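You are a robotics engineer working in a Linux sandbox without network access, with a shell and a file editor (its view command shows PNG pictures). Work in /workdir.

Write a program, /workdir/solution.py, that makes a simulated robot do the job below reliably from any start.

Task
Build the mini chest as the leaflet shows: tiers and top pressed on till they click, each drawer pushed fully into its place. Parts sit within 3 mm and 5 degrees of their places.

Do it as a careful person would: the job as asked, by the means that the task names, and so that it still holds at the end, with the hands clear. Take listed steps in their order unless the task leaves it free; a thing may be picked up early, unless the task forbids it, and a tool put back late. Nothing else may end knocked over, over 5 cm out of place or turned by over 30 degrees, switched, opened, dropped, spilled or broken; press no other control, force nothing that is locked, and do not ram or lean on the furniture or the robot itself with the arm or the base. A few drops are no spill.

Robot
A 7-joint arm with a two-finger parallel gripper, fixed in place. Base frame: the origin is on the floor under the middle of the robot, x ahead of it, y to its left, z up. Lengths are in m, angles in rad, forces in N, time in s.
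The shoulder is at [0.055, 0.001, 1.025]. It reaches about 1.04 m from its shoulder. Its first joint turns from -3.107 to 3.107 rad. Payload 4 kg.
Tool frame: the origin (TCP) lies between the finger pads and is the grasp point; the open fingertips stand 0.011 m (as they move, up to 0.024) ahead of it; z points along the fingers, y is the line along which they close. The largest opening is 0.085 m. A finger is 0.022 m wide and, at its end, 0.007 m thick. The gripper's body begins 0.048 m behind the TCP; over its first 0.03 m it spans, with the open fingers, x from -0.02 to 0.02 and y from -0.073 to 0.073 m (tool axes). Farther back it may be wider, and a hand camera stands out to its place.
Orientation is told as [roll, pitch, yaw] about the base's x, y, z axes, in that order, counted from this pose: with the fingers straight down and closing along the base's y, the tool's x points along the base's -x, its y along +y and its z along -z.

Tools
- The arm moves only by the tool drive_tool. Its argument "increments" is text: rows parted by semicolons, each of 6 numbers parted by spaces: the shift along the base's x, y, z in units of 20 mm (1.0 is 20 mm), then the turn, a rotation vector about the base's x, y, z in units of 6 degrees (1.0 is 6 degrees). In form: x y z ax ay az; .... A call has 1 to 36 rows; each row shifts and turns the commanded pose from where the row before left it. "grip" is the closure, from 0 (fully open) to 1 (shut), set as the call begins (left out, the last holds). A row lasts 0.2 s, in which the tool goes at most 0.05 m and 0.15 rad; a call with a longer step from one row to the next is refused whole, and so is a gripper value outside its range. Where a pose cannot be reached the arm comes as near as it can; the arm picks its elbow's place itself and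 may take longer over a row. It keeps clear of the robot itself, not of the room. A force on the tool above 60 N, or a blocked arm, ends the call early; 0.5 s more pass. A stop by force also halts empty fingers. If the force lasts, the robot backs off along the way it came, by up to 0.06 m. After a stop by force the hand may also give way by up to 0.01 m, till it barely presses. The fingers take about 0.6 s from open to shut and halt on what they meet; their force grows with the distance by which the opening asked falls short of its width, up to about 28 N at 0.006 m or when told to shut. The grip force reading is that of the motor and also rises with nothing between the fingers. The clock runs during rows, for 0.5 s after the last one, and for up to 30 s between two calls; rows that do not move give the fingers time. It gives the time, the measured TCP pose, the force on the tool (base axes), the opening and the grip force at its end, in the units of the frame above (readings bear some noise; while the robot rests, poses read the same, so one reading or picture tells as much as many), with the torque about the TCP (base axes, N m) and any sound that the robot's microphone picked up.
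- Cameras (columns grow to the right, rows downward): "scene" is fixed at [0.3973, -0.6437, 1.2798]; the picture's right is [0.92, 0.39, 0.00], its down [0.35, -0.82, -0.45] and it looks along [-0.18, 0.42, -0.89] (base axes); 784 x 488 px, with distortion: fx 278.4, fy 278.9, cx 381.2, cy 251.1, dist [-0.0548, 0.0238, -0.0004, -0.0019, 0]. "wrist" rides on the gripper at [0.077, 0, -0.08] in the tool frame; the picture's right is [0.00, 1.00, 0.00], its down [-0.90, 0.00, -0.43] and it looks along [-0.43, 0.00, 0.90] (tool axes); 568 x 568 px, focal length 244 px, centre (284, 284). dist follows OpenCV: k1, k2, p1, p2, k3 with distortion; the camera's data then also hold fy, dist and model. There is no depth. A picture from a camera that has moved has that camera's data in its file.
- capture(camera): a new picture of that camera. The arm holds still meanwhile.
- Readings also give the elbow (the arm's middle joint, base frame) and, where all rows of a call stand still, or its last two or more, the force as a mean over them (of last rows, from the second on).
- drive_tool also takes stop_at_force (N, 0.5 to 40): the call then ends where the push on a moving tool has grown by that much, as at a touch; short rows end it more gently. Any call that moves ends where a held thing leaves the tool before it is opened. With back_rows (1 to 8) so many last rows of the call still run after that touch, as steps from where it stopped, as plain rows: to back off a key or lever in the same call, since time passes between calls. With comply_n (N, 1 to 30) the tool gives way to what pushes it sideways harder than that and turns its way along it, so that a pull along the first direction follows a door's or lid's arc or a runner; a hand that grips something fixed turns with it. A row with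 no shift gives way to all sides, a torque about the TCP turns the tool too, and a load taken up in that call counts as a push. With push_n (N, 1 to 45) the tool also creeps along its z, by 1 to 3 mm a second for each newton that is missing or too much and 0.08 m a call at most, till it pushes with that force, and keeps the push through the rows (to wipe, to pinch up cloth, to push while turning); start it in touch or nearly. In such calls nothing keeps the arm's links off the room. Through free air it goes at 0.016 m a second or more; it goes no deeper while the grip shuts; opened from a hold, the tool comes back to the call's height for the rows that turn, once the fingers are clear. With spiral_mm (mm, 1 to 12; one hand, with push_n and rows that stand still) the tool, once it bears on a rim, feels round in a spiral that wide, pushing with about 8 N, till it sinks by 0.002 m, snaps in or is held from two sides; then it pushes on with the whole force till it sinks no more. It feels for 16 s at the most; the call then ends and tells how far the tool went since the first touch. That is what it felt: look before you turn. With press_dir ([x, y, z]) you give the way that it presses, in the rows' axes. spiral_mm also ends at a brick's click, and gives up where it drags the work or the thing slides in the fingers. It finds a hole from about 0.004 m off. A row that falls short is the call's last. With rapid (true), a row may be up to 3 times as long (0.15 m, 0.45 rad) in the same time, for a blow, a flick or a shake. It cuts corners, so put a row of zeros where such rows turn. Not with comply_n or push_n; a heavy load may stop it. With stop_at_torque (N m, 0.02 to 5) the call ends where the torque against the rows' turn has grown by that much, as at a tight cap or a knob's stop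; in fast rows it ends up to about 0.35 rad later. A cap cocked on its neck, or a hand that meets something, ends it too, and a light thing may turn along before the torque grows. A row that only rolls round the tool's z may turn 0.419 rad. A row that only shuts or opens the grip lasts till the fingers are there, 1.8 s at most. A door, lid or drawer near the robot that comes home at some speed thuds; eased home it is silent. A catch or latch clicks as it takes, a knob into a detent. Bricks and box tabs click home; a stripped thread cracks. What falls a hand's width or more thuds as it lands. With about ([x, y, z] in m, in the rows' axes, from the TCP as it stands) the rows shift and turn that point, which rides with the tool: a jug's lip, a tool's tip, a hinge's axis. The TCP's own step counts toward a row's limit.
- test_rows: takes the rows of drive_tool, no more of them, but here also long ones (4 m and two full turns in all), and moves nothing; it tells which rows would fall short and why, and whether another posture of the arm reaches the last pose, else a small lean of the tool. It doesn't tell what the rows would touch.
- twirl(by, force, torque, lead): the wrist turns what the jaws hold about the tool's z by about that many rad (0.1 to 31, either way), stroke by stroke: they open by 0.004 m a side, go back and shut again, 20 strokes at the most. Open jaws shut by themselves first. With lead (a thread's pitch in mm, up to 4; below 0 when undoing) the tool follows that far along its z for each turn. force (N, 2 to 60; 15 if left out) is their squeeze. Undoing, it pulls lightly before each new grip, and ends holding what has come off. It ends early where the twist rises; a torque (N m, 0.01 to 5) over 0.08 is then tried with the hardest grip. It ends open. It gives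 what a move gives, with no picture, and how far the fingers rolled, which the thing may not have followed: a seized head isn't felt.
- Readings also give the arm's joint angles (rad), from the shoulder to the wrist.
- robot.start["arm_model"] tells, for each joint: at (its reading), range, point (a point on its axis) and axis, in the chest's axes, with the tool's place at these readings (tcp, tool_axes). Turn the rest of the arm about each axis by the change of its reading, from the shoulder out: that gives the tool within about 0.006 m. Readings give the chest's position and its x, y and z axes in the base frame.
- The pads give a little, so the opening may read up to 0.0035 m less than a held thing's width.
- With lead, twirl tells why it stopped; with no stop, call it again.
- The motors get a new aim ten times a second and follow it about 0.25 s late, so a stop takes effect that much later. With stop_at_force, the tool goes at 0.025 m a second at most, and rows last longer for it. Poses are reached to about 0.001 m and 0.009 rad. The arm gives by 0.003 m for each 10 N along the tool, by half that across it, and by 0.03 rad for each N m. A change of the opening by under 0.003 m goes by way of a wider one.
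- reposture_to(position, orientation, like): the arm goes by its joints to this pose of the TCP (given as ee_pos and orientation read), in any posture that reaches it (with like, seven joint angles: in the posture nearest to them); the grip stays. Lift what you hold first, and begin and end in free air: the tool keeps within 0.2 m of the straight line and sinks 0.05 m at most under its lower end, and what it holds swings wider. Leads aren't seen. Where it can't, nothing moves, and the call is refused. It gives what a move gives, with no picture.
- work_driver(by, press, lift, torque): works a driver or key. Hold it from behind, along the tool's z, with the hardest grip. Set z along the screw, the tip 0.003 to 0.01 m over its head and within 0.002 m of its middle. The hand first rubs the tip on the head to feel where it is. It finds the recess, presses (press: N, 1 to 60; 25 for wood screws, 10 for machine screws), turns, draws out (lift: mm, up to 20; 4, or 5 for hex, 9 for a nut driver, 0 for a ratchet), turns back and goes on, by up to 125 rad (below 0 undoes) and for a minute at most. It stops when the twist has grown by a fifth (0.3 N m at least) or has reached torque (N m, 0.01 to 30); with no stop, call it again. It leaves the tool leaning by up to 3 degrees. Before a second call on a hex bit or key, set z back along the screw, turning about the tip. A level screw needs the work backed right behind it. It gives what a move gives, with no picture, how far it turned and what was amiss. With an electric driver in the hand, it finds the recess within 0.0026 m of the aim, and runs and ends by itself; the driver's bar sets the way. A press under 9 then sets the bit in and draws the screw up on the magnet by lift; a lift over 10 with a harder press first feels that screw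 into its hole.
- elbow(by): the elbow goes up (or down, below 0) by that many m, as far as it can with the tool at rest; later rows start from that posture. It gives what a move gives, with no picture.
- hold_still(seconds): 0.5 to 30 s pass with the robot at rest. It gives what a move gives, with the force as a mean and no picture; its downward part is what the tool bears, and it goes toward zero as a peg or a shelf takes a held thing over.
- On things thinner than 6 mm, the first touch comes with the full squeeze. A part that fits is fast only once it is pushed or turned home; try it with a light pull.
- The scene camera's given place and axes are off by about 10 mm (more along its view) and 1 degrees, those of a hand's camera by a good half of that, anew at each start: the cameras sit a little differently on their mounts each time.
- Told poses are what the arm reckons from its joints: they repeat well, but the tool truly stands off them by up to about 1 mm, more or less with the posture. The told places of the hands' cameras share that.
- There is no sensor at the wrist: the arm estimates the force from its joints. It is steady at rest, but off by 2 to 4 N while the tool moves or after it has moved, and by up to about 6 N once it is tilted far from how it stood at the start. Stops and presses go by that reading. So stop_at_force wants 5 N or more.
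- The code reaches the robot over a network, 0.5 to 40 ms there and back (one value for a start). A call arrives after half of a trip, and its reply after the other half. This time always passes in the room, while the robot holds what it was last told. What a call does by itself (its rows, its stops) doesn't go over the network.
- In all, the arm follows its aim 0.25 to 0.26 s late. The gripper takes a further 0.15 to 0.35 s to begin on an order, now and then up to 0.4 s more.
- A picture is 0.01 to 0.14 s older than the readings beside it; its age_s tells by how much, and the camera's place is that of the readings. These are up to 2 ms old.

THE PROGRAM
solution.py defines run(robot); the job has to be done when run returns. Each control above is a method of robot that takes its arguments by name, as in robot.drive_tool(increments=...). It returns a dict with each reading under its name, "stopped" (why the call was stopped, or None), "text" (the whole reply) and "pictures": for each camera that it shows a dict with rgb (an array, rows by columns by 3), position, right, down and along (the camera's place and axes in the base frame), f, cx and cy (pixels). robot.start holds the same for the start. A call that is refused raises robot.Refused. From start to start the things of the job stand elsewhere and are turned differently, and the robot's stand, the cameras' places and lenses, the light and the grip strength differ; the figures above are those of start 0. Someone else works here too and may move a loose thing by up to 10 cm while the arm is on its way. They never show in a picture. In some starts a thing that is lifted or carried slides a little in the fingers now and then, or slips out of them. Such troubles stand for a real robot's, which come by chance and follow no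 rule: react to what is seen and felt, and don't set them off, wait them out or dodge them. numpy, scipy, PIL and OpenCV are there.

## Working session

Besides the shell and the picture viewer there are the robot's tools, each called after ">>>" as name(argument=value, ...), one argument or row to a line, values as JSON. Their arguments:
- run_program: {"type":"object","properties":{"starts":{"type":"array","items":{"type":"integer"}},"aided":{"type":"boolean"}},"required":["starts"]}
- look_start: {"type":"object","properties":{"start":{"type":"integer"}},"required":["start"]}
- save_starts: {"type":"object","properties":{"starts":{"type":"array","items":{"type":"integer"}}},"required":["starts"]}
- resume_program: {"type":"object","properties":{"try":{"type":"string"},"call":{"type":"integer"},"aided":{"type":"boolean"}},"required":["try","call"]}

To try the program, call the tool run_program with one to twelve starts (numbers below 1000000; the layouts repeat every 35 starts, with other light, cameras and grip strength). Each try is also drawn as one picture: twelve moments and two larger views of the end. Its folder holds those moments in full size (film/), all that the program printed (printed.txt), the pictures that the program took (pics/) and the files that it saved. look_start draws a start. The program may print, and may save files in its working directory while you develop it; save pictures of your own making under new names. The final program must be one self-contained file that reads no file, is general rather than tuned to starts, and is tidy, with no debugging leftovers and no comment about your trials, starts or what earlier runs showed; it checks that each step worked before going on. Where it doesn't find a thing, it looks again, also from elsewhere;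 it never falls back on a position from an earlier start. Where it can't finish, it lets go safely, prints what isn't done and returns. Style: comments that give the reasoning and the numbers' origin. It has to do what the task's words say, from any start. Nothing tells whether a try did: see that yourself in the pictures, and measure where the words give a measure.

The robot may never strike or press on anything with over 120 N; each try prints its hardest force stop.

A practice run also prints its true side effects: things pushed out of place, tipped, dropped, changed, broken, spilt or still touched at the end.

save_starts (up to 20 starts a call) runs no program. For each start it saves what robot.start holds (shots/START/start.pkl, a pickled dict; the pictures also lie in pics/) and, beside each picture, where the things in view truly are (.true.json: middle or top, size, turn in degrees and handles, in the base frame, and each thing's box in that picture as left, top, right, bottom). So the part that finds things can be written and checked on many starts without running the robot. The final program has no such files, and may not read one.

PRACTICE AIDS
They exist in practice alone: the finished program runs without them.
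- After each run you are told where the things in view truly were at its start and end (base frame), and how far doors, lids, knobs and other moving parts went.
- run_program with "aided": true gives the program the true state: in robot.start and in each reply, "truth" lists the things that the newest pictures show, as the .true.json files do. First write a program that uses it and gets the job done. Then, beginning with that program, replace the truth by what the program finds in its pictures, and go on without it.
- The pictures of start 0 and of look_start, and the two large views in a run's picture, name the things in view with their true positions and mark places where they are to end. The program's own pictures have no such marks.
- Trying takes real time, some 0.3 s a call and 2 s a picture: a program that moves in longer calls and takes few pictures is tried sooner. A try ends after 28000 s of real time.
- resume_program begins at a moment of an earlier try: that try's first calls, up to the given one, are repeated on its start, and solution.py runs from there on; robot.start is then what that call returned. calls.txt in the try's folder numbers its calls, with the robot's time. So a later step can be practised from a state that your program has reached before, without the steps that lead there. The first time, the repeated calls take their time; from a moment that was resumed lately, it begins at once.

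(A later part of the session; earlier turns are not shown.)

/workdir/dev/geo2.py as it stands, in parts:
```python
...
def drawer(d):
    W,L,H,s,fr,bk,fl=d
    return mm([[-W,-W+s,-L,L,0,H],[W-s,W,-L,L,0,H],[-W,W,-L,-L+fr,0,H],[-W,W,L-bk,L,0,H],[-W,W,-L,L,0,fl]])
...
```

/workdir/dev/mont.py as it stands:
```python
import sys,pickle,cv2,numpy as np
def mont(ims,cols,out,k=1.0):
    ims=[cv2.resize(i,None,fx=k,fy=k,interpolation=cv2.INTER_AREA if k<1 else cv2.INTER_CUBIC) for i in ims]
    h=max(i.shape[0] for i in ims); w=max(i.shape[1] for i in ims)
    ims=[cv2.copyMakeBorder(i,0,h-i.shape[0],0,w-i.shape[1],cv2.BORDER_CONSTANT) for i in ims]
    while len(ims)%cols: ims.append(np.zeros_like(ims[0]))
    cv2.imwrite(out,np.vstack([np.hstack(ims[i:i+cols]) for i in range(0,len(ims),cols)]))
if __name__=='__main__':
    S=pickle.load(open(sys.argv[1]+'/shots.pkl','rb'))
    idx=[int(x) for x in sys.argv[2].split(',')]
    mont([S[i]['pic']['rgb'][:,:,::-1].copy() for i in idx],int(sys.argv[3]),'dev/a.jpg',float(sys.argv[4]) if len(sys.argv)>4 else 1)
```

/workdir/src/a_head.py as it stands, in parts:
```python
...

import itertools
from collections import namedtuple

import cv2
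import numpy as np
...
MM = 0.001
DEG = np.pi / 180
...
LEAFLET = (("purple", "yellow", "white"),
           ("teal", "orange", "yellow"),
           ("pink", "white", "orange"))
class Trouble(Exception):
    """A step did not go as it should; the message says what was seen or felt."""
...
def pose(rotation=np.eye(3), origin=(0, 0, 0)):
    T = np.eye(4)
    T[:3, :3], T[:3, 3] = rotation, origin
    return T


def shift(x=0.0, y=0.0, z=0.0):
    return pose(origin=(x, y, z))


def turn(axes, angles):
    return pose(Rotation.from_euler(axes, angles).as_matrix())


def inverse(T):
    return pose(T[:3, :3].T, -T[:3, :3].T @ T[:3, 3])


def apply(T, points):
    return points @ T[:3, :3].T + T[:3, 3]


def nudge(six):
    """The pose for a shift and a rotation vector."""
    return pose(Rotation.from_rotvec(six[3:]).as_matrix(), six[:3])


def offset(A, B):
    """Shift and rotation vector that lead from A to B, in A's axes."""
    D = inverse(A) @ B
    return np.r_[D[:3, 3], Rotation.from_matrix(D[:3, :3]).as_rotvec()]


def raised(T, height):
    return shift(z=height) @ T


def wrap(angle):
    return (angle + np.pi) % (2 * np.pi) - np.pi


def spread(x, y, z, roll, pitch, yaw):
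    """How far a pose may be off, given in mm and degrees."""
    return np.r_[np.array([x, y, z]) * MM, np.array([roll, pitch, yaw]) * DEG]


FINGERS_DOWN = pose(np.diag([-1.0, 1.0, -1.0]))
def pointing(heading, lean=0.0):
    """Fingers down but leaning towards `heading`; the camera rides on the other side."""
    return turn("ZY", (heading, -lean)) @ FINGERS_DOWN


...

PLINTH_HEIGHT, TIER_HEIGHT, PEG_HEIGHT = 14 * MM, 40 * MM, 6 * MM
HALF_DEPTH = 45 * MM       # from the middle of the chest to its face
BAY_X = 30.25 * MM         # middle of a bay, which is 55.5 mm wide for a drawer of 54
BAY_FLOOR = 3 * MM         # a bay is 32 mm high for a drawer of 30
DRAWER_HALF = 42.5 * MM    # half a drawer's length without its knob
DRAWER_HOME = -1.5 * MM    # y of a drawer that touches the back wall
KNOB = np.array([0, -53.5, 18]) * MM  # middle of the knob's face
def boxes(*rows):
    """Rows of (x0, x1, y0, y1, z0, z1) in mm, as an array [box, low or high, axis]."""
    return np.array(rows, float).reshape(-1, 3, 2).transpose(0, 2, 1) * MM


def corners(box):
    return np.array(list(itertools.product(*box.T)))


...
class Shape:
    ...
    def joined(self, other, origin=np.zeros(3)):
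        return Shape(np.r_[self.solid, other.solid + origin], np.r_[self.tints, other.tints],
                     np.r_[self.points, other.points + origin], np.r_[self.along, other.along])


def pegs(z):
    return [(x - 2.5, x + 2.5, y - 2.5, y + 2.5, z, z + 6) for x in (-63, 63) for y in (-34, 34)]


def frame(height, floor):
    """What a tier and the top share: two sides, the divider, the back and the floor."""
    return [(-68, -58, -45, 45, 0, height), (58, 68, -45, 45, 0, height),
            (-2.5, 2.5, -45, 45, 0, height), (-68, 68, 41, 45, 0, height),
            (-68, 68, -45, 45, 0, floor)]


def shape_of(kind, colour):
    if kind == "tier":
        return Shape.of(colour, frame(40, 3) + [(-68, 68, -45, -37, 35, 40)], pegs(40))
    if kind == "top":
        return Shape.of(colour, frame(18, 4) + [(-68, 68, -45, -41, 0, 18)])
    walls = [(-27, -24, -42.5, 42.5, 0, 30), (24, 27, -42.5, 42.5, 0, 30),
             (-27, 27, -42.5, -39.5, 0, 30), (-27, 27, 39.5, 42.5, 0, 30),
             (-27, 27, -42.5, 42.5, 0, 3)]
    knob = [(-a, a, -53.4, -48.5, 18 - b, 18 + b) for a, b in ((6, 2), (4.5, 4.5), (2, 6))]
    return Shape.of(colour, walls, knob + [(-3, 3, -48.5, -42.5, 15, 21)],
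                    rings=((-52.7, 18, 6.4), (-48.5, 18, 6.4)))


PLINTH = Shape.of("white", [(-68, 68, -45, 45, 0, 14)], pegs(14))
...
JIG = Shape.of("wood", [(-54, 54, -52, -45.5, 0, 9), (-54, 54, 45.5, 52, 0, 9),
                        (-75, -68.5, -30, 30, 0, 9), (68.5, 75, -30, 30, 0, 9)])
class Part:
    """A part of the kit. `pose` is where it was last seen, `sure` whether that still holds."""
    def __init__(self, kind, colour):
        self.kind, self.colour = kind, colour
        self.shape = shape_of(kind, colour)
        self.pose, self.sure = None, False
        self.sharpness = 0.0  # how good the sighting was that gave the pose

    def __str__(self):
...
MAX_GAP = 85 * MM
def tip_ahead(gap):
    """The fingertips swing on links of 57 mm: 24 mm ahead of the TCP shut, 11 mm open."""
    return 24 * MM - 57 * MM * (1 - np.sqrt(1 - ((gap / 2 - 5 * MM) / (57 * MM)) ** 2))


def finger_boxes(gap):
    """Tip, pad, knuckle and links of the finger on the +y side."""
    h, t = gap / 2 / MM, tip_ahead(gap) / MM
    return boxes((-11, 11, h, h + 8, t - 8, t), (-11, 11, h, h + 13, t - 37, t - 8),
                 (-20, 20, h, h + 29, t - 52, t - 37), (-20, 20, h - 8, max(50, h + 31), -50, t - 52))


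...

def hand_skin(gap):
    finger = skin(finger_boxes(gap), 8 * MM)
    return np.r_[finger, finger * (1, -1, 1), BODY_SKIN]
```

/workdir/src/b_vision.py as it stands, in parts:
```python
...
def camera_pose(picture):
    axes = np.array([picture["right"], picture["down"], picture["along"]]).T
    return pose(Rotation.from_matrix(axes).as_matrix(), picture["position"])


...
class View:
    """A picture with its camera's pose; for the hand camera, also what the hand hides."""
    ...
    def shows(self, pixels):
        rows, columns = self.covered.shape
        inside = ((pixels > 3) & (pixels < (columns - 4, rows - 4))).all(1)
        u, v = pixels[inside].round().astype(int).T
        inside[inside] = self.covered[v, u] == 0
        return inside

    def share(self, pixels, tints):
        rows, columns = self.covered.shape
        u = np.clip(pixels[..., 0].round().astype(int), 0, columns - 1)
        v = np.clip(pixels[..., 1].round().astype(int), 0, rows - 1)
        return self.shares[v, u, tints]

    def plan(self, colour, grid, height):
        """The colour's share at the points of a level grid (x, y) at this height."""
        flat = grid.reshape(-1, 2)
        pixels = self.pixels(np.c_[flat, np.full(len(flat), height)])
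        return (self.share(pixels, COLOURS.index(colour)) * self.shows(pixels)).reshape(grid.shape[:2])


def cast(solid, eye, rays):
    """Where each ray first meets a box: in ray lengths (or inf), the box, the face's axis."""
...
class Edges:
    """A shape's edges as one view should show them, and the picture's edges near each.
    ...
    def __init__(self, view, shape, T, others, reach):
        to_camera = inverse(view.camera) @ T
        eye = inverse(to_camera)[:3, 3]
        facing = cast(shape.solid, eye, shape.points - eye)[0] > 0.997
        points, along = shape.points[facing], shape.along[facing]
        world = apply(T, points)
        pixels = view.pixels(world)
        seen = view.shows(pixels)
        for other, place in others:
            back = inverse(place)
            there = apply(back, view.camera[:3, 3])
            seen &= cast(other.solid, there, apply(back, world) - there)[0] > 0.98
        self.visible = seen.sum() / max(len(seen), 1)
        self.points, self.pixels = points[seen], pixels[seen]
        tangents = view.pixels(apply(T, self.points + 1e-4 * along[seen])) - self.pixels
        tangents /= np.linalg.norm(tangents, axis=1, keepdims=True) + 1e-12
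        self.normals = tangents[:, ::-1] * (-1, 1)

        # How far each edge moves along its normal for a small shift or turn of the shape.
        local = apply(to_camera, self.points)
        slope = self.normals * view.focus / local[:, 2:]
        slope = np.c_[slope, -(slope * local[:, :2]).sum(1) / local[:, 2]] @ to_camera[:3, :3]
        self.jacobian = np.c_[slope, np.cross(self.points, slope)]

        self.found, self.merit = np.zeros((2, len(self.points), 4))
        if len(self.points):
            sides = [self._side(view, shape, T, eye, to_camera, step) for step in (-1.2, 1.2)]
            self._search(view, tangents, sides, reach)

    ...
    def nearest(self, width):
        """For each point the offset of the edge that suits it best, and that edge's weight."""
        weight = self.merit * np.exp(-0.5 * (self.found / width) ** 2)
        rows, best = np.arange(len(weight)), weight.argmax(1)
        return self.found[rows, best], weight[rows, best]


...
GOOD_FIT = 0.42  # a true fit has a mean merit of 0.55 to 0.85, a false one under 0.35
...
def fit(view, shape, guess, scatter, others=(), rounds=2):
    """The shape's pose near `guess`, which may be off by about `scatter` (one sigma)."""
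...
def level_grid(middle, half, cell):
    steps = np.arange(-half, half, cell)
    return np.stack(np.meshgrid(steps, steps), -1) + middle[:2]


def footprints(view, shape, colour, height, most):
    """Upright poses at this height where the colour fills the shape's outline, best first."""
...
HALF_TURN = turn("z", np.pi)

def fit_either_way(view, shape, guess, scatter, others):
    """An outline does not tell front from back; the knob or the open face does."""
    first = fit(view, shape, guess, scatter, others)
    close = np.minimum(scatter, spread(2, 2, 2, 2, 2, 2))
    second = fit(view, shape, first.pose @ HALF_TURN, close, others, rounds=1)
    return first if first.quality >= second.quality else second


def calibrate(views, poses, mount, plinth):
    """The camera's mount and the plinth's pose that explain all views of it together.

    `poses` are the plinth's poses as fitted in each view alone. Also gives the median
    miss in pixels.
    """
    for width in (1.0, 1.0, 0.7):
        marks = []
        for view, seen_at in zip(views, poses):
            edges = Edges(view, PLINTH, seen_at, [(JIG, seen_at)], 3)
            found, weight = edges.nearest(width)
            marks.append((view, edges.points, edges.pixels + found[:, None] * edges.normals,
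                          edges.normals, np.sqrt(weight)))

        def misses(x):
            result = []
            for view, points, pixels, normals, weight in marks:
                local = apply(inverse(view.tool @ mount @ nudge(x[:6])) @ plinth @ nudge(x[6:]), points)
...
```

View /workdir/dev/a.jpg

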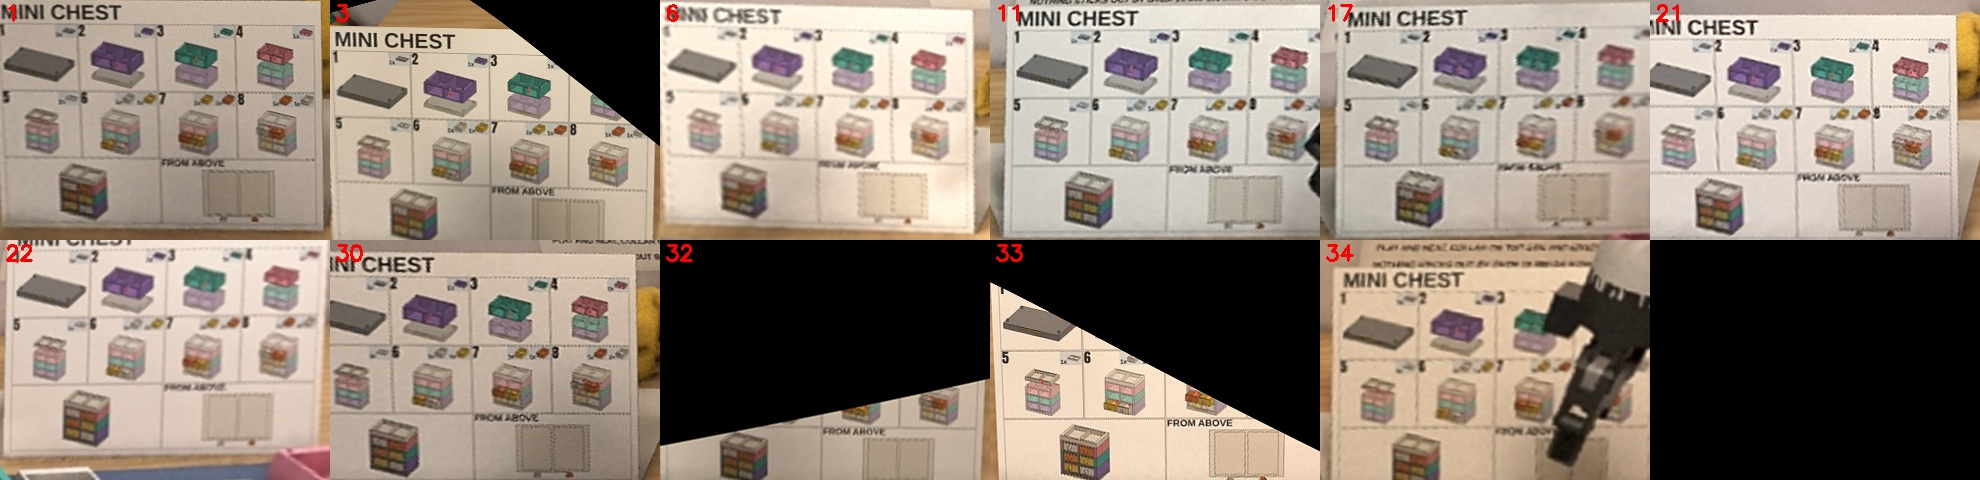

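```bash
cd /workdir; for r in 007 009 010; do echo "== $r"; tail -n 14 runs/${r}_start1/printed.txt | cut -c1-700; done; sed -n 1,200p solution.py | tail -50; ls runs/010_start1; tail -5 runs/010_start1/calls.txt | cut -c1-300
```

```text
== 007
3 32.1 [0.4567, -0.4069, 0.7853] [-2.3, 2.9, 16.2] 0.0048 None {'mean force': [-2.46, 2.9, 16.35]}
4 33.2 [0.4568, -0.407, 0.7853] [-3.3, 3.7, 19.4] 0.0048 None {'mean force': [-3.33, 3.83, 19.58]}
5 34.3 [0.4569, -0.4071, 0.7853] [-3.7, 4.7, 23.0] 0.0048 None {'mean force': [-3.73, 4.96, 22.9]}
6 35.4 [0.4567, -0.4073, 0.7851] [-4.8, 5.6, 26.4] 0.0048 None {'mean force': [-4.7, 5.6, 26.25]}
7 36.5 [0.4568, -0.4073, 0.7851] [-5.3, 6.8, 29.7] 0.0048 None {'mean force': [-5.47, 6.82, 29.86]}
8 37.6 [0.4567, -0.4074, 0.7851] [-4.8, 7.0, 32.8] 0.0048 None {'mean force': [-4.74, 6.89, 32.73]}
9 38.7 [0.4567, -0.4074, 0.785] [-5.4, 7.9, 36.1] 0.0048 None {'mean force': [-5.5, 7.97, 36.09]}
10 39.8 [0.4567, -0.4074, 0.785] [-7.0, 7.6, 39.4] 0.0048 None {'mean force': [-6.93, 7.67, 39.49]}
11 40.9 [0.4567, -0.4074, 0.785] [-8.1, 8.5, 43.0] 0.0048 None {'mean force': [-8.01, 8.52, 42.97]}
relax 42.0 [0.4563, -0.4072, 0.7851] [0.2, -1.0, 4.2] 0.0048 None {'mean force': [0.41, -1.2, 4.32]}
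0 43.1 [0.4563, -0.4071, 0.7851] [-0.9, -1.2, 2.3] 0.0048 None {'mean force': [-0.9, -1.12, 2.43]}
1 44.2 [0.4559, -0.4065, 0.7852] [0.2, -0.8, 1.8] 0.0048 None {'mean force': [0.14, -0.76, 1.42]}
2 45.3 [0.4554, -0.4063, 0.7855] [-1.4, -0.8, -0.5] 0.0048 None {'mean force': [-0.91, -0.8, -0.46]}
3 46.4 [0.4555, -0.4058, 0.7861] [0.0, -0.1, -1.4] 0.0048 None {'mean force': [-0.23, -0.41, -1.44]}
== 009
near 17.2 [0.457, -0.4066, 0.7905] [-0.002, 0.002, -0.782] [-1.3, -0.5, -1.7] None [] []
spiral 21.2 [0.4551, -0.4047, 0.7841] [0.0, 0.0, -0.784] [-1.9, -0.7, 0.4] stopped in row 3: it sank and bears again, or is held from two sides; the commanded pose is now the measured one ['the tool went since the first touch: [-0.0022, 0.0024, -0.0059]', 'heard: snap', 'stopped in row 3: it sank and bears again, or is held from two sides; the commanded pose is now the measured one'] ['heard']
rest 22.1 [0.4551, -0.4047, 0.7841] [0.0, 0.0, -0.784] [-1.3, -0.4, -0.2] None [] []
press 24.6 [0.4559, -0.4056, 0.784] [0.001, 0.0, -0.784] [-9.9, 9.7, 38.8] None [] []
rest 25.5 [0.4561, -0.4058, 0.784] [0.001, 0.0, -0.784] [-9.7, 10.1, 38.8] None [] []
up 26.4 [0.4562, -0.4059, 0.784] [0.001, -0.002, -0.784] [-6.4, 7.6, 31.6] None [] []
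up 27.3 [0.4563, -0.406, 0.784] [0.001, -0.002, -0.784] [-5.2, 6.4, 26.2] None [] []
up 28.2 [0.4563, -0.406, 0.7841] [0.001, -0.002, -0.784] [-3.8, 4.1, 20.1] None [] []
up 29.1 [0.4563, -0.406, 0.7841] [0.001, -0.002, -0.784] [-2.4, 2.7, 13.2] None [] []
up 30.0 [0.4563, -0.406, 0.7841] [0.0, -0.002, -0.784] [-0.8, 0.8, 6.1] None [] []
up 30.9 [0.4556, -0.4054, 0.7841] [0.0, -0.002, -0.782] [-0.1, -0.7, -0.8] None [] []
up 31.8 [0.4557, -0.4054, 0.7878] [0.0, 0.001, -0.782] [-0.5, -0.6, -4.1] None [] []
== 010
go [ 0.35 -0.42  1.15] err [-0.8 -0.3 -0.4] [0. 0. 0.] None [-0.1, 0.0, -0.8] [-0.674, 0.534, 0.654, 0.876, -0.325, 1.815, -1.965] 0.0853 
go [ 0.24   -0.569   1.2388] err [ 0.2  0.  -0.1] [ 0.   -0.    0.11] None [4.5, 2.4, -2.6] [-1.969, 0.367, -0.278, 1.831, -1.777, 1.141, 0.106] 0.0853 
go [ 0.2402 -0.569   1.2387] err [0. 0. 0.] [0. 0. 0.] None [4.3, 1.9, -2.4] [-1.969, 0.367, -0.278, 1.831, -1.777, 1.141, 0.106] 0.0 
go [ 0.2405 -0.5689  1.2388] err [ 0.  -0.1 -0.2] [0. 0. 0.] None [2.7, 1.4, -2.1] [-1.874, 0.354, -0.152, 1.834, -1.796, 1.182, 1.662] 0.0 
go [ 0.2404 -0.569   1.2386] err [0. 0. 0.] [0. 0. 0.] None [2.8, 1.4, -2.0] [-1.874, 0.354, -0.152, 1.834, -1.796, 1.182, 1.662] 0.0555 
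go [ 0.2404 -0.569   1.2385] err [0. 0. 0.] [-0.38  0.26 -0.06] None [3.3, 1.7, -2.6] [-1.812, 0.351, -0.07, 1.838, -1.808, 1.211, 1.663] 0.0853 
import numpy as np, cv2, pickle
from scipy.spatial.transform import Rotation as Rot
R0=np.diag([-1.,1,-1])
def Rof(o): return Rot.from_euler('xyz',o).as_matrix()@R0
def Rz(a): return Rot.from_euler('z',a).as_matrix()
def Ry(a): return Rot.from_euler('y',a).as_matrix()
def Rx(a): return Rot.from_euler('x',a).as_matrix()
CAM=np.array([.077,0,-.08])
D=np.radians
class Arm:
    def __init__(s,robot):
        s.r=robot; s.last=robot.start
        s.p=np.array(s.last['ee_pos']); s.R=Rof(s.last['orientation']); s.shots=[]
    def meas(s): return np.array(s.last['ee_pos']),Rof(s.last['orientation'])
    def rows(s,p,R,step=.04,rstep=.14):
        d=np.array(p,float)-s.p; rv=Rot.from_matrix(R@s.R.T).as_rotvec()
        n=max(1,int(np.ceil(max(np.linalg.norm(d)/step,np.linalg.norm(rv)/rstep))))
        return [' '.join('%.5f'%v for v in np.r_[d/n/.02,rv/n/np.radians(6)])]*n
    def go(s,p,R=None,step=.04,rstep=.14,hold=1,q=False,**k):
        p=np.array(p,float); R=s.R if R is None else R
        rows=s.rows(p,R,step,rstep)+['0 0 0 0 0 0']*hold
        while rows:
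            s.last=s.r.drive_tool(increments=';'.join(rows[:36]),**k); rows=rows[36:]
        pm,Rm=s.meas()
        s.p,s.R=p,R
        if s.last['stopped']: s.p,s.R=pm,Rm
        if not q: print('go',np.round(p,4),'err',np.round((pm-p)*1000,1),np.round(np.degrees(Rot.from_matrix(Rm@R.T).as_rotvec()),2),s.last['stopped'],s.last['ft_force'],s.last['joint angles'],s.last['finger_gap'],s.last.get('sound',''))
        return s.last
    def snap(s,tag='',cam='wrist'):
        r=s.r.capture(camera=cam)
        s.shots.append(dict(tag=tag,pic=r['pictures'][cam],truth=r.get('truth'),ee=s.last['ee_pos'],o=s.last['orientation'],gap=s.last['finger_gap']))
        return r
    def save(s): pickle.dump(s.shots,open('shots.pkl','wb'))
def run(robot):
    a=Arm(robot)
    c=robot.start['pictures']['scene']
    z=np.array(c['right']); p=c['position']+.26*c['along']+.11*z-.03*c['down']
    a.go([.35,-.42,1.15])
    for x,g in [(c['down'],0),(c['down'],1),(-c['along'],1),(-c['along'],.35),(-c['along'],0)]:
        R=np.c_[x,np.cross(z,x),z]; R=Rot.from_matrix(R).as_matrix()
        a.last=robot.reposture_to(position=list(p),orientation=list(Rot.from_matrix(R@R0).as_euler('xyz')))
        a.p,a.R=a.meas(); a.go(a.p,grip=g,hold=6); a.snap('g','scene'); a.snap('w')
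    a.save()
calls.txt
film
film.png
pics
printed.txt
shots.pkl
solution.py
17 25.2 s capture
18 26.0 s reposture_to
19 28.5 s drive_tool
20 28.5 s capture
21 28.5 s capture
```

```bash
cd /workdir; python3 - <<'E'
import pickle
S=pickle.load(open('runs/006_start1/shots.pkl','rb'))
for i,s in enumerate(S): print(i,s['tag'],s['ee'],s['o'],s['gap'])
E
grep -i -n "short\|reach" runs/*/printed.txt | cut -c1-500 | head -12
```

```text
0 pre [0.3333, -0.3067, 0.819] [0.0, -0.005, -2.903] 0.026
1 grip [0.3324, -0.3073, 0.7714] [0.002, -0.002, -2.896] 0.0048
2 held [0.3331, -0.3066, 0.8495] [0.002, 0.0, -2.896] 0.0048
3 hover [0.4562, -0.4062, 0.7976] [-0.003, 0.002, -0.787] 0.0048
4 pressed [0.4564, -0.4065, 0.7852] [-0.002, 0.0, -0.787] 0.0048
5 after [0.4561, -0.4058, 0.8499] [-0.002, 0.0, -0.787] 0.026
6 pre [0.4158, -0.2046, 0.7976] [-0.003, -0.262, 1.082] 0.0724
7 grip [0.4153, -0.2043, 0.7575] [-0.005, -0.262, 1.082] 0.054
8 held [0.4154, -0.2043, 0.8176] [0.0, -0.262, 1.08] 0.054
9 front [0.3437, -0.3372, 0.7757] [-0.002, -0.262, -0.786] 0.054
10 in [0.3861, -0.3797, 0.7759] [-0.002, -0.262, -0.786] 0.054
11 released [0.3581, -0.3517, 0.8158] [-0.002, -0.262, -0.786] 0.0
12 push [0.3504, -0.344, 0.7771] [-0.002, -0.26, -0.786] 0.0
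13 push [0.3686, -0.3618, 0.7769] [-0.002, -0.262, -0.786] 0.0
14 push [0.3795, -0.373, 0.7767] [-0.002, -0.262, -0.786] 0.0
15 push [0.3837, -0.3772, 0.7767] [-0.002, -0.262, -0.786] 0.0
16 end [0.3858, -0.3781, 0.7765] [0.0, -0.257, -0.784] 0.0
17 end [0.3535, -0.3474, 0.8272] [-0.002, -0.262, -0.785] 0.0
runs/005_start1/printed.txt:27:{'stopped': None, 'text': 'would fall short: row 3, 4, 5 (row 3: joint 7 at its end (1 is at the shoulder); short by 0.002 m and 0.209 rad; another posture of the arm reaches the last pose)', 'would fall short': 'row 3, 4, 5 (row 3: joint 7 at its end (1 is at the shoulder); short by 0.002 m and 0.209 rad; another posture of the arm reaches the last pose)', 'truth': [{'name': 'little yellow drawer', 'centre': [0.259, -0.747, 0.744], 'size': [0.054, 0.096, 0.03], 'y
runs/005_start1/printed.txt:28:{'stopped': None, 'text': 'would fall short: row 2 (row 2: joint 7 at its end (1 is at the shoulder); short by 0.134 m and 0.0 rad; no clear posture reaches the last pose from here)', 'would fall short': 'row 2 (row 2: joint 7 at its end (1 is at the shoulder); short by 0.134 m and 0.0 rad; no clear posture reaches the last pose from here)', 'truth': [{'name': 'little yellow drawer', 'centre': [0.259, -0.747, 0.744], 'size': [0.054, 0.096, 0.03], 'yaw': -5.0, 'tilt
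runs/005_start1/printed.txt:29:{'stopped': None, 'text': 'every row is in reach', 'every row is in reach': '', 'truth': [{'name': 'little yellow drawer', 'centre': [0.259, -0.747, 0.744], 'size': [0.054, 0.096, 0.03], 'yaw': -5.0, 'tilt': 0, 'foot_top_z': [0.729, 0.76]}, {'name': 'little white drawer', 'centre': [0.427, -0.183, 0.744], 'size': [0.054, 0.096, 0.03], 'yaw': -28.0, 'tilt': 0, 'foot_top_z': [0.729, 0.759]}, {'name': 'little orange drawer', 'centre': [0.629, -0.12, 0.744], 'size': [0
```

```bash
cd /workdir; cat > src/c_arm.py <<'E'
# ---------------------------------------------------------------------------
# Moving
# ---------------------------------------------------------------------------

# From the robot's arm model: the wrist lies 0.31 m behind the TCP, and the elbow's
# limits keep it between 0.244 and 0.735 m from the shoulder.
SHOULDER = np.array([0.055, 0.001, 1.025])
WRIST_BACK, NEAREST, FARTHEST = 0.31, 0.25, 0.72
MOST_ROWS = 36


def wrist_of(tool):
    return tool[:3, 3] - WRIST_BACK * tool[:3, 2] - SHOULDER


def in_reach(tool):
    return NEAREST <= np.linalg.norm(wrist_of(tool)) <= FARTHEST


def within_reach(tool):
    """The pose, drawn in or out on its level as far as the arm needs."""
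    wrist = wrist_of(tool)
    level = np.linalg.norm(wrist[:2])
    least, most = np.sqrt(np.maximum(np.array([NEAREST, FARTHEST]) ** 2 - wrist[2] ** 2, 0.2 ** 2))
    return shift(*wrist[:2] * (np.clip(level, least, most) / level - 1)) @ tool


def heading_of(tool):
    """Where the side opposite the camera points; the same as the yaw for a part."""
    return np.arctan2(-tool[0, 1], tool[1, 1])


def bearing_of(tool):
    return np.arctan2(*wrist_of(tool)[1::-1])


def twist_of(tool):
    """About the last joint's angle: zero with the camera on the side away from the robot."""
    return wrap(heading_of(tool) - bearing_of(tool) - np.pi)


def rows_along(start, path, step, turn_step):
    rows = []
    for goal in path:
        move = goal[:3, 3] - start[:3, 3]
        spin = Rotation.from_matrix(goal[:3, :3] @ start[:3, :3].T).as_rotvec()
        count = max(1, int(np.ceil(max(np.linalg.norm(move) / step, np.linalg.norm(spin) / turn_step))))
        rows += [" ".join(f"{v:.5f}" for v in np.r_[move / (20 * MM), spin / (6 * DEG)] / count)] * count
        start = goal
    return rows


class Arm:
    """Moves count from the measured pose, so the arm's small sag is made up for as it goes."""

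    def __init__(self, robot):
        self.robot, self.reading = robot, robot.start
        self.mount = inverse(self.tool) @ camera_pose(robot.start["pictures"]["wrist"])
        self.heard = ""

    @property
    def tool(self):
        return shift(*self.reading["ee_pos"]) @ turn("xyz", self.reading["orientation"]) @ FINGERS_DOWN

    @property
    def gap(self):
        return self.reading["finger_gap"]

    def view(self):
        picture = self.robot.capture(camera="wrist")["pictures"]["wrist"]
        return View(picture, self.tool @ self.mount, self.tool, self.gap)

    def move(self, *path, opening=None, step=40 * MM, rest=1, **options):
        """Goes through the poses, then rests for some rows. Returns why it stopped, or None."""
        path = [*path, *[path[-1]] * rest]
        rows = rows_along(self.tool, path, step, 8 * DEG)
        if opening is not None:
            options["grip"] = float(np.clip(1 - opening / MAX_GAP, 0, 1))
        self.heard = ""
        for first in range(0, len(rows), MOST_ROWS):
            self.reading = self.robot.drive_tool(increments=";".join(rows[first:first + MOST_ROWS]), **options)
            self.heard += str(self.reading.get("heard", ""))
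            if self.reading["stopped"]:
                break
        return self.reading["stopped"]

    def miss(self, goal):
        return np.linalg.norm(goal[:3, 3] - self.tool[:3, 3])

    def settle(self, goal, tip, within):
        """Corrects until `tip`, a point of the tool, is where it should be. The joints stick a little."""
        for _ in range(5):
            if np.linalg.norm(apply(goal, tip) - apply(self.tool, tip)) < within or self.move(goal, step=10 * MM):
                return

    def set_fingers(self, opening):
        # Up to 0.75 s pass before the fingers start, and a whole stroke takes 0.6 s.
        self.move(self.tool, opening=opening, rest=4)

    def turns_to(self, goal):
        """The changes of heading that end at this pose's, the easiest for the last joint first.

        That joint ends at 175 degrees either way; a swing of the elbow adds some 35 more.
        """
        now = twist_of(self.tool)
        now += 2 * np.pi * np.round((self.reading["joint angles"][6] - now) / (2 * np.pi))
        twists = [t for t in twist_of(goal) + 2 * np.pi * np.arange(-1, 2) if abs(t) < 215 * DEG]
        twists.sort(key=lambda t: abs(t) + 0.1 * abs(t - now))
        return [t - now + wrap(bearing_of(goal) - bearing_of(self.tool)) for t in twists]

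    def can_follow(self, path, then=()):
        stride = int(np.ceil(len(path) / (MOST_ROWS - 2 - len(then))))
        rows = rows_along(self.tool, [*path[::stride], path[-1], *then], np.inf, np.inf)
        return "would fall short" not in self.robot.test_rows(increments=";".join(rows))


def sweep(start, goal, turn_by, via=()):
    """Poses from start to goal, a row apart, with the heading changing by `turn_by`."""
    line = np.array([start[:3, 3], *via, goal[:3, 3]])
    run = np.r_[0, np.cumsum(np.linalg.norm(np.diff(line[:, :2], axis=0), axis=1) + 1e-9)]
    level = turn("z", -heading_of(start)) @ pose(start[:3, :3])
    tilt = offset(level, turn("z", -heading_of(goal)) @ pose(goal[:3, :3]))
    count = int(np.ceil(max(run[-1] / (35 * MM), (abs(turn_by) + np.linalg.norm(tilt)) / (7.5 * DEG))))
    return [shift(*(np.interp(s * run[-1], run, axis) for axis in line.T))
            @ turn("z", heading_of(start) + s * turn_by) @ level @ nudge(s * tilt)
            for s in np.linspace(0, 1, count + 1)]


E
cat > src/d_bench.py <<'E'
# ---------------------------------------------------------------------------
# What is where, and where there is room
# ---------------------------------------------------------------------------

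# Around the jig that it carries: the board, the table 9 mm below, and the leaflet, which
# stands behind the board and leans back by 27 degrees.
BOARD, TABLE = boxes((-380, 380, -220, 100, -9, 0), (-900, 900, -900, 900, -99, -9))
LEAFLET_FOOT = shift(0, 95 * MM, -9 * MM) @ turn("x", -27 * DEG)
LEAFLET_BOX = boxes((-245, 245, 0, 200, -50, 310))[0]
LANES = boxes((-84, 84, -168, -45, 0, 200))[0]  # what the hand needs in front of the chest

ROUGH = spread(5, 5, 5, 5, 5, 6)       # a pose from an outline
CLOSE = spread(3, 3, 3, 3, 3, 3)       # a pose from an earlier fit
FLAT = spread(2, 2, 0.4, 0.2, 0.2, 2)  # a thing that stands on the board


def clearance(points, obstacles):
    """A lower bound of the distance from the points to some (pose, box); below zero inside."""
    least = np.inf
    for T, box in obstacles:
        local = apply(inverse(T), points)
        least = min(least, np.maximum(box[0] - local, local - box[1]).max(1).min())
    return least


def level_at(T, height):
    return shift(T[0, 3], T[1, 3], height) @ turn("z", heading_of(T))


class Bench:
    """The chest as far as it is built, and the parts that are still loose."""

    def __init__(self, plinth):
        self.jig = self.chest = plinth
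        self.level = plinth[2, 3]
        self.built, self.height = PLINTH, PLINTH_HEIGHT
        self.drawers = []  # (part, its place in the chest)
        self.loose = [Part("tier", row[0]) for row in LEAFLET] + [Part("top", "white")]
        self.loose += [Part("drawer", colour) for row in LEAFLET for colour in row[1:]]

    def placed(self, but=None):
        return [part for part in self.loose if part.sure and part is not but]

    def fixtures(self):
        knob = np.array([KNOB - 7 * MM * np.array([1, 0, 1]), KNOB + 7 * MM * np.array([1, 1.6, 1])])
        return [(self.jig, BOARD), (self.jig, TABLE), (self.jig, JIG.bounds),
                (self.jig @ LEAFLET_FOOT, LEAFLET_BOX), (self.chest, self.built.bounds),
                *[(self.chest @ home, knob) for _, home in self.drawers]]

    def obstacles(self, but=None):
        return self.fixtures() + [(part.pose, part.shape.bounds) for part in self.placed(but)]

    def hiders(self, but=None):
        return [(self.built.bounds[None], self.chest),
                *[(part.shape.bounds[None], part.pose) for part in self.placed(but)]]

    # -- keeping track of the loose parts --

    def update(self, view):
        """Measures the known parts anew, then looks for those that are unknown or gone."""
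        for part in self.placed():
            self._confirm(view, part)
        for part in self.loose:
            if not part.sure:
                self._search(view, part)

    def _measure(self, view, part, guess, scatter):
        others = self.hiders(part)
        found = fit(view, part.shape, guess, scatter, others)
        # One view is weak along its ray, so a part counts as flat on the board unless it shows otherwise.
        ray = found.pose[:3, 3] - view.camera[:3, 3]
        dropped = shift(*ray * (self.level - found.pose[2, 3]) / ray[2]) @ found.pose
        flat = fit(view, part.shape, level_at(dropped, self.level), FLAT, others, rounds=1)
        found = flat if flat.quality > found.quality - 0.03 else found
        return found if part.kind == "top" else right_way_round(view, part.shape, found, others)

    def _note(self, view, part, found):
        sharpness = found.visible / np.linalg.norm(found.pose[:3, 3] - view.camera[:3, 3])
        if not part.sure or sharpness > 0.8 * part.sharpness:
            part.pose, part.sharpness, part.seen_in = found.pose, sharpness, view
        part.sure = True

    def _confirm(self, view, part):
        ray = part.pose[:3, 3] - view.camera[:3, 3]
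        steep = -ray[2] > 0.6 * np.linalg.norm(ray)
        if not steep or Edges(view, part.shape, part.pose, self.hiders(part), 3).visible < 0.45:
            return
        found = self._measure(view, part, part.pose, CLOSE)
        if found.quality > GOOD_FIT:
            self._note(view, part, found)
        else:
            part.sure = False

    def _search(self, view, part):
        guesses = footprints(view, part.shape, part.colour, self.level, 6)
        fits = [self._measure(view, part, guess, ROUGH) for guess in guesses if self._vacant(part, guess)]
        fits = [found for found in fits
                if found.quality > GOOD_FIT and found.visible > 0.6 and self._vacant(part, found.pose)]
        if fits:
            self._note(view, part, max(fits, key=lambda found: found.quality))
            # Half of the white top looks much like a white drawer.
            for other in self.placed(part):
                other.sure = self._vacant(other, other.pose)

    def _vacant(self, part, T):
        """Whether this part can be there, given the things that are at least as large."""
        middle = apply(T, part.shape.bounds.mean(0)[None] * (1, 1, 0.5))
        larger = [(other.pose, other.shape.bounds) for other in self.placed(part)
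                  if other.kind != "drawer" or part.kind == "drawer"]
        fixed = [(self.jig @ LEAFLET_FOOT, LEAFLET_BOX), (self.chest, self.built.bounds)]
        x, y, _ = apply(inverse(self.jig), middle)[0]
        return abs(x) < 0.6 and -0.32 < y < 0.3 and clearance(middle, larger + fixed) > 0

    # -- ways for the hand --

    def route(self, start, goal, turn_by, body, loaded):
        """Up, across and down. `body` is the hand with its load, as points in tool axes.

        A load goes low and around the chest, so that it has no long fall if it slips.
        """
        tops = [apply(part.pose, corners(part.shape.bounds))[:, 2].max() for part in self.placed()]
        floor = max([self.level + 30 * MM, *tops]) + 15 * MM
        vias = [()]
        if loaded:
            for end in (start, goal):
                x, _, z = apply(inverse(self.jig), end[:3, 3])
                vias.append([apply(self.jig, np.array([x, -0.135, z]))])
        ways = []
        for via in vias:
            poses = sweep(start, goal, turn_by, via)
            if loaded:
                poses = [raised(T, min(start[2, 3], goal[2, 3]) - T[2, 3]) for T in poses]
            heights = np.array([self._free_height(T, body, floor) for T in poses])
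            # The arm cuts corners, so it rises a row early and sinks a row late.
            heights = np.max([np.r_[heights[0], heights[:-1]], heights, np.r_[heights[1:], heights[-1]]], 0)
            way = [within_reach(raised(T, height - T[2, 3])) for T, height in zip(poses, heights)]
            ways.append((heights.max() + heights.mean() + 0.002 * len(way), way))
        way = min(ways, key=lambda entry: entry[0])[1]
        return [way[0], *way, way[-1], goal]

    def _free_height(self, tool, body, floor):
        tool = raised(tool, max(0, floor - apply(tool, body)[:, 2].min()))
        tall = self.fixtures()[3:5]
        while tool[2, 3] < self.level + 0.4 and clearance(apply(within_reach(tool), body), tall) < 11 * MM:
            tool = raised(tool, 10 * MM)
        return tool[2, 3]

    def spots(self, part):
        """Free places on the board for this part, near and roomy ones first."""
        outline = skin(part.shape.bounds[None] * (1, 1, 0) + (0, 0, 5 * MM), 12 * MM)
        things = self.obstacles(part)[2:] + [(self.jig, LANES)] * (part.kind == "drawer")
        spots = []
        for x, y, yaw in itertools.product(np.arange(-0.33, 0.34, 0.03), np.arange(-0.17, 0.06, 0.022),
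                                           np.arange(0, 360, 30) * DEG):
            local = shift(x, y) @ turn("z", yaw)
            edge = apply(local, outline)[:, :2]
            if (edge > BOARD[0, :2]).all() and (edge < BOARD[1, :2]).all():
                spot = self.jig @ local
                room = clearance(apply(spot, outline), things)
                if room > 5 * MM:
                    way = np.linalg.norm((spot - part.pose)[:2, 3])
                    spots.append((way + 0.03 * abs(wrap(heading_of(spot) - heading_of(part.pose)))
                                  - 8 * min(room, 25 * MM), spot))
        return [spot for _, spot in sorted(spots, key=lambda entry: entry[0])]


# ---------------------------------------------------------------------------
# Grips
# ---------------------------------------------------------------------------

class Grip:
    """The tool's pose in a part's frame. With a `final` grip the part can be built in."""

    def __init__(self, tip, heading, lean, width, final):
        self.width, self.opening = width * MM, (width + 13) * MM
        self.pose = shift(*np.array(tip) * MM) @ pointing(heading * DEG, lean * DEG) @ shift(z=-tip_ahead(self.width))
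        self.lean, self.final = lean * DEG, final
        self.failures = 0

    @property
    def skin(self):
        return hand_skin(self.opening)


def grips_for(kind):
    """Fingers astride a wall, or around a drawer, leaning along it by up to 35 degrees."""
    grips = []
    for lean, side in itertools.product(range(-35, 36, 5), (0, 180)):
        sin, cos = abs(np.sin(lean * DEG)), np.cos(lean * DEG)
        height, floor = {"tier": (40, 3), "top": (18, 4), "drawer": (30, 3)}[kind]
        # The fingertip's corner stays above the floor, the knuckle above the rim.
        z = max(floor + 2.5 + 11 * sin, height - 26, height - 35 * cos + 20 * sin)
        if kind == "drawer":
            # Held by its front and leaning back, a drawer goes 50 mm into its bay.
            grips += [Grip((0, y, max(z, 10)), 90 + side, lean, 54, y < 0 and side == 0 and 10 <= lean <= 30)
                      for y in (-25, 0, 25)]
            grips += [Grip((x, 0, z), 90 + side, lean, 3, False) for x in (-25.5, 25.5)]
            grips.append(Grip((0, 41, z), side, lean, 3, False))
        else:
            # Only from the divider does a press bear on all four pegs.
            grips.append(Grip((0, 2, z), 90 + side, lean, 5, True))
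            grips += [Grip((x, 0, z), 90 + side, lean, 10, False) for x in (-63, 63)]
            grips += [Grip((x, y, z), side, lean, 4, False)
                      for x in (-30, 30) for y in ((43,) if kind == "tier" else (43, -43))]
    return [grip for grip in grips
            if clearance(apply(grip.pose, grip.skin), [(np.eye(4), box) for box in shape_of(kind, "white").solid]) > MM]


E
python3 - <<'E'
import re
p='/workdir/src/a_head.py'; s=open(p).read()
s=s.replace("import itertools\nfrom collections import namedtuple\n","import itertools\nfrom collections import namedtuple\nfrom functools import lru_cache\n")
s=s.replace("def hand_skin(gap):\n    finger = skin(finger_boxes(gap), 8 * MM)","@lru_cache\ndef hand_skin(gap):\n    finger = skin(finger_boxes(gap), 6 * MM)")
s=s.replace("def shape_of(kind, colour):","@lru_cache\ndef shape_of(kind, colour):")
s=s.replace("""        self.sharpness = 0.0  # how good the sighting was that gave the pose
""","""        self.seen_in, self.sharpness = None, 0.0  # the view that gave the pose, and how near and whole
""")
open(p,'w').write(s)
p='/workdir/src/b_vision.py'; s=open(p).read()
s=s.replace("""        for other, place in others:
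            back = inverse(place)
            there = apply(back, view.camera[:3, 3])
            seen &= cast(other.solid, there, apply(back, world) - there)[0] > 0.98""","""        for solid, place in others:
            back = inverse(place)
            there = apply(back, view.camera[:3, 3])
            seen &= cast(solid, there, apply(back, world) - there)[0] > 0.98""")
s=s.replace("[(JIG, seen_at)]","[(JIG.solid, seen_at)]")
a=s.index("def fit_either_way"); b=s.index("def calibrate")
s=s[:a]+'''def right_way_round(view, shape, found, others):
    """The fit or its half turn: a tier tells its front by its edges, a drawer by its knob's outline."""
    poses = found.pose, found.pose @ HALF_TURN
    outline = view.pixels(np.concatenate([apply(T, corners(shape.bounds)) for T in poses]))
    pixels = np.stack(np.meshgrid(*np.linspace(outline.min(0), outline.max(0), 70).T), -1).reshape(-1, 2)
    rays = np.c_[(pixels - view.centre) / view.focus, np.ones(len(pixels))]
    colour = (view.share(pixels, shape.tints[0]) - 0.5) * view.shows(pixels)
    scores = []
    for T in poses:
        back = inverse(T) @ view.camera
        covers = np.isfinite(cast(shape.solid, back[:3, 3], rays @ back[:3, :3].T)[0])
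        weights = Edges(view, shape, T, others, 3).nearest(1.0)[1]
        # An edge that is not there still finds a merit of about 0.35 by chance.
        scores.append((weights - 0.35).sum() / len(shape.points) + 20 * colour[covers].sum() / len(pixels))
    if scores[0] >= scores[1]:
        return found
    return fit(view, shape, poses[1], spread(1, 1, 1, 0.5, 0.5, 1), others, rounds=0)


'''+s[b:]
open(p,'w').write(s)
E
cat > src/e_job.py <<'E'
# ---------------------------------------------------------------------------
# The job
# ---------------------------------------------------------------------------

HOVER = 55 * MM      # above a grip: the fingertips clear the parts, and the camera sees them well
STAGING = 15 * MM    # between a drawer and the chest's face while it is lined up
INSERTION = 50 * MM  # more than half a drawer, so that it stays when let go
TOUCH = 9            # N; the force reading drifts by up to 4 N while the arm moves


def looking_at(point, heading, lean, distance):
    """The tool pose that has the point in the middle of what the fingers leave of the picture."""
    return within_reach(shift(*point) @ pointing(heading, lean) @ shift(-77 * MM, 0, 80 * MM - distance))


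def drawn_out(home, gap):
    """A drawer's pose in line with its bay, its back `gap` before the face, midway between floor and rail."""
    return shift(home[0, 3], -HALF_DEPTH - gap - DRAWER_HALF, home[2, 3] + 1 * MM)


class Builder:
    def __init__(self, robot):
        self.robot, self.arm = robot, Arm(robot)
        self.bench = None
        self.grips = {kind: grips_for(kind) for kind in ("tier", "top", "drawer")}
        self.held = self.grip = self.in_hand = None  # the part, the grip, the part's pose in tool axes

    # -- moving about --

    def way_to(self, goal, then=()):
        """A route to the goal from which the poses `then` are in reach too, or None."""
        body = hand_skin(MAX_GAP)
        if self.held:
            body = np.r_[self.grip.skin, apply(self.in_hand, skin(self.held.shape.bounds[None], 12 * MM))]
        for turn_by in self.arm.turns_to(goal):
            if self.bench:
                way = self.bench.route(self.arm.tool, goal, turn_by, body, bool(self.held))
            else:
                way = [within_reach(T) for T in sweep(self.arm.tool, goal, turn_by)]
            if self.arm.can_follow(way, then):
                return way
        return None

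    def travel(self, goal, then=(), opening=None):
        way = self.way_to(goal, then)
        if way is None:
            raise Trouble("the arm finds no way there")
        self.go(*way, opening=opening, rest=2)

    def go(self, *path, **options):
        """A move on which nothing should be met."""
        stopped = self.move(*path, **options)
        if stopped or self.arm.miss(path[-1]) > 8 * MM:
            raise Trouble(f"a move fell short ({stopped})")

    def move(self, *path, **options):
        stopped = self.arm.move(*path, **options)
        self.check_hold()
        return stopped

    def check_hold(self):
        # The pads give by up to 3.5 mm; shut on nothing, the fingers read zero.
        if self.held and self.arm.gap < max(self.grip.width - 6 * MM, 0.8 * MM):
            part, self.held = self.held, None
            part.pose = self.arm.tool @ self.in_hand
            raise Trouble(f"the {part} slipped out of the fingers")

    def look(self):
        view = self.arm.view()
        self.bench.update(view)
        return view

    # -- finding things --

    def board_places(self):
        """Where to look for the plinth: the board as the scene camera sees it, then all around."""
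        picture = self.robot.start["pictures"]["scene"]
        grid = level_grid(SHOULDER, 1.0, 0.01)
        blue = View(picture, camera_pose(picture)).plan("board", grid, TABLE_HEIGHT)
        blue *= np.abs(np.linalg.norm(grid - SHOULDER[:2], axis=2) - 0.6) < 0.3
        blue = cv2.GaussianBlur(blue.astype(np.float32), (0, 0), 14)
        x, y = grid[np.unravel_index(blue.argmax(), blue.shape)] - SHOULDER[:2]
        for bearing in np.arctan2(y, x) + np.array([0, 25, -25, 55, -55, 85, -85]) * DEG:
            yield bearing, np.r_[SHOULDER[:2] + 0.57 * np.array([np.cos(bearing), np.sin(bearing)]), TABLE_HEIGHT]

    def find_plinth(self):
        shape = PLINTH.joined(JIG)
        for bearing, point in self.board_places():
            try:
                self.travel(looking_at(point, bearing + np.pi, 0, 0.4), opening=MAX_GAP)
            except Trouble:
                continue
            view = self.arm.view()
            fits = [fit(view, shape, guess, spread(5, 5, 10, 1, 1, 5))
                    for height in TABLE_HEIGHT + np.array([0, -0.03, 0.03])
                    for guess in footprints(view, PLINTH, "white", height, 5)]
            fits = [found for found in fits if found.quality > GOOD_FIT and found.visible > 0.8]
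            if fits:
                plinth = max(fits, key=lambda found: found.quality).pose
                # Its front is the long side towards the robot.
                plinth = plinth if plinth[:2, 1] @ (plinth[:3, 3] - SHOULDER)[:2] > 0 else plinth @ HALF_TURN
                return level_at(plinth, plinth[2, 3])
        raise Trouble("the plinth is nowhere to be seen")

    def calibrate(self):
        """The camera is up to a centimetre off its told place; views from four sides tell where it is."""
        plinth, shape = self.find_plinth(), PLINTH.joined(JIG)
        self.bench = Bench(plinth)
        views, poses = [], []
        for heading, lean in ((-100, 0), (0, -25), (0, 0), (100, 20)):
            heading = bearing_of(plinth) + np.pi + heading * DEG
            self.travel(looking_at(plinth[:3, 3], heading, lean * DEG, 0.23))
            view = self.arm.view()
            found = fit(view, shape, plinth, spread(8, 8, 8, 1.2, 1.2, 1.5))
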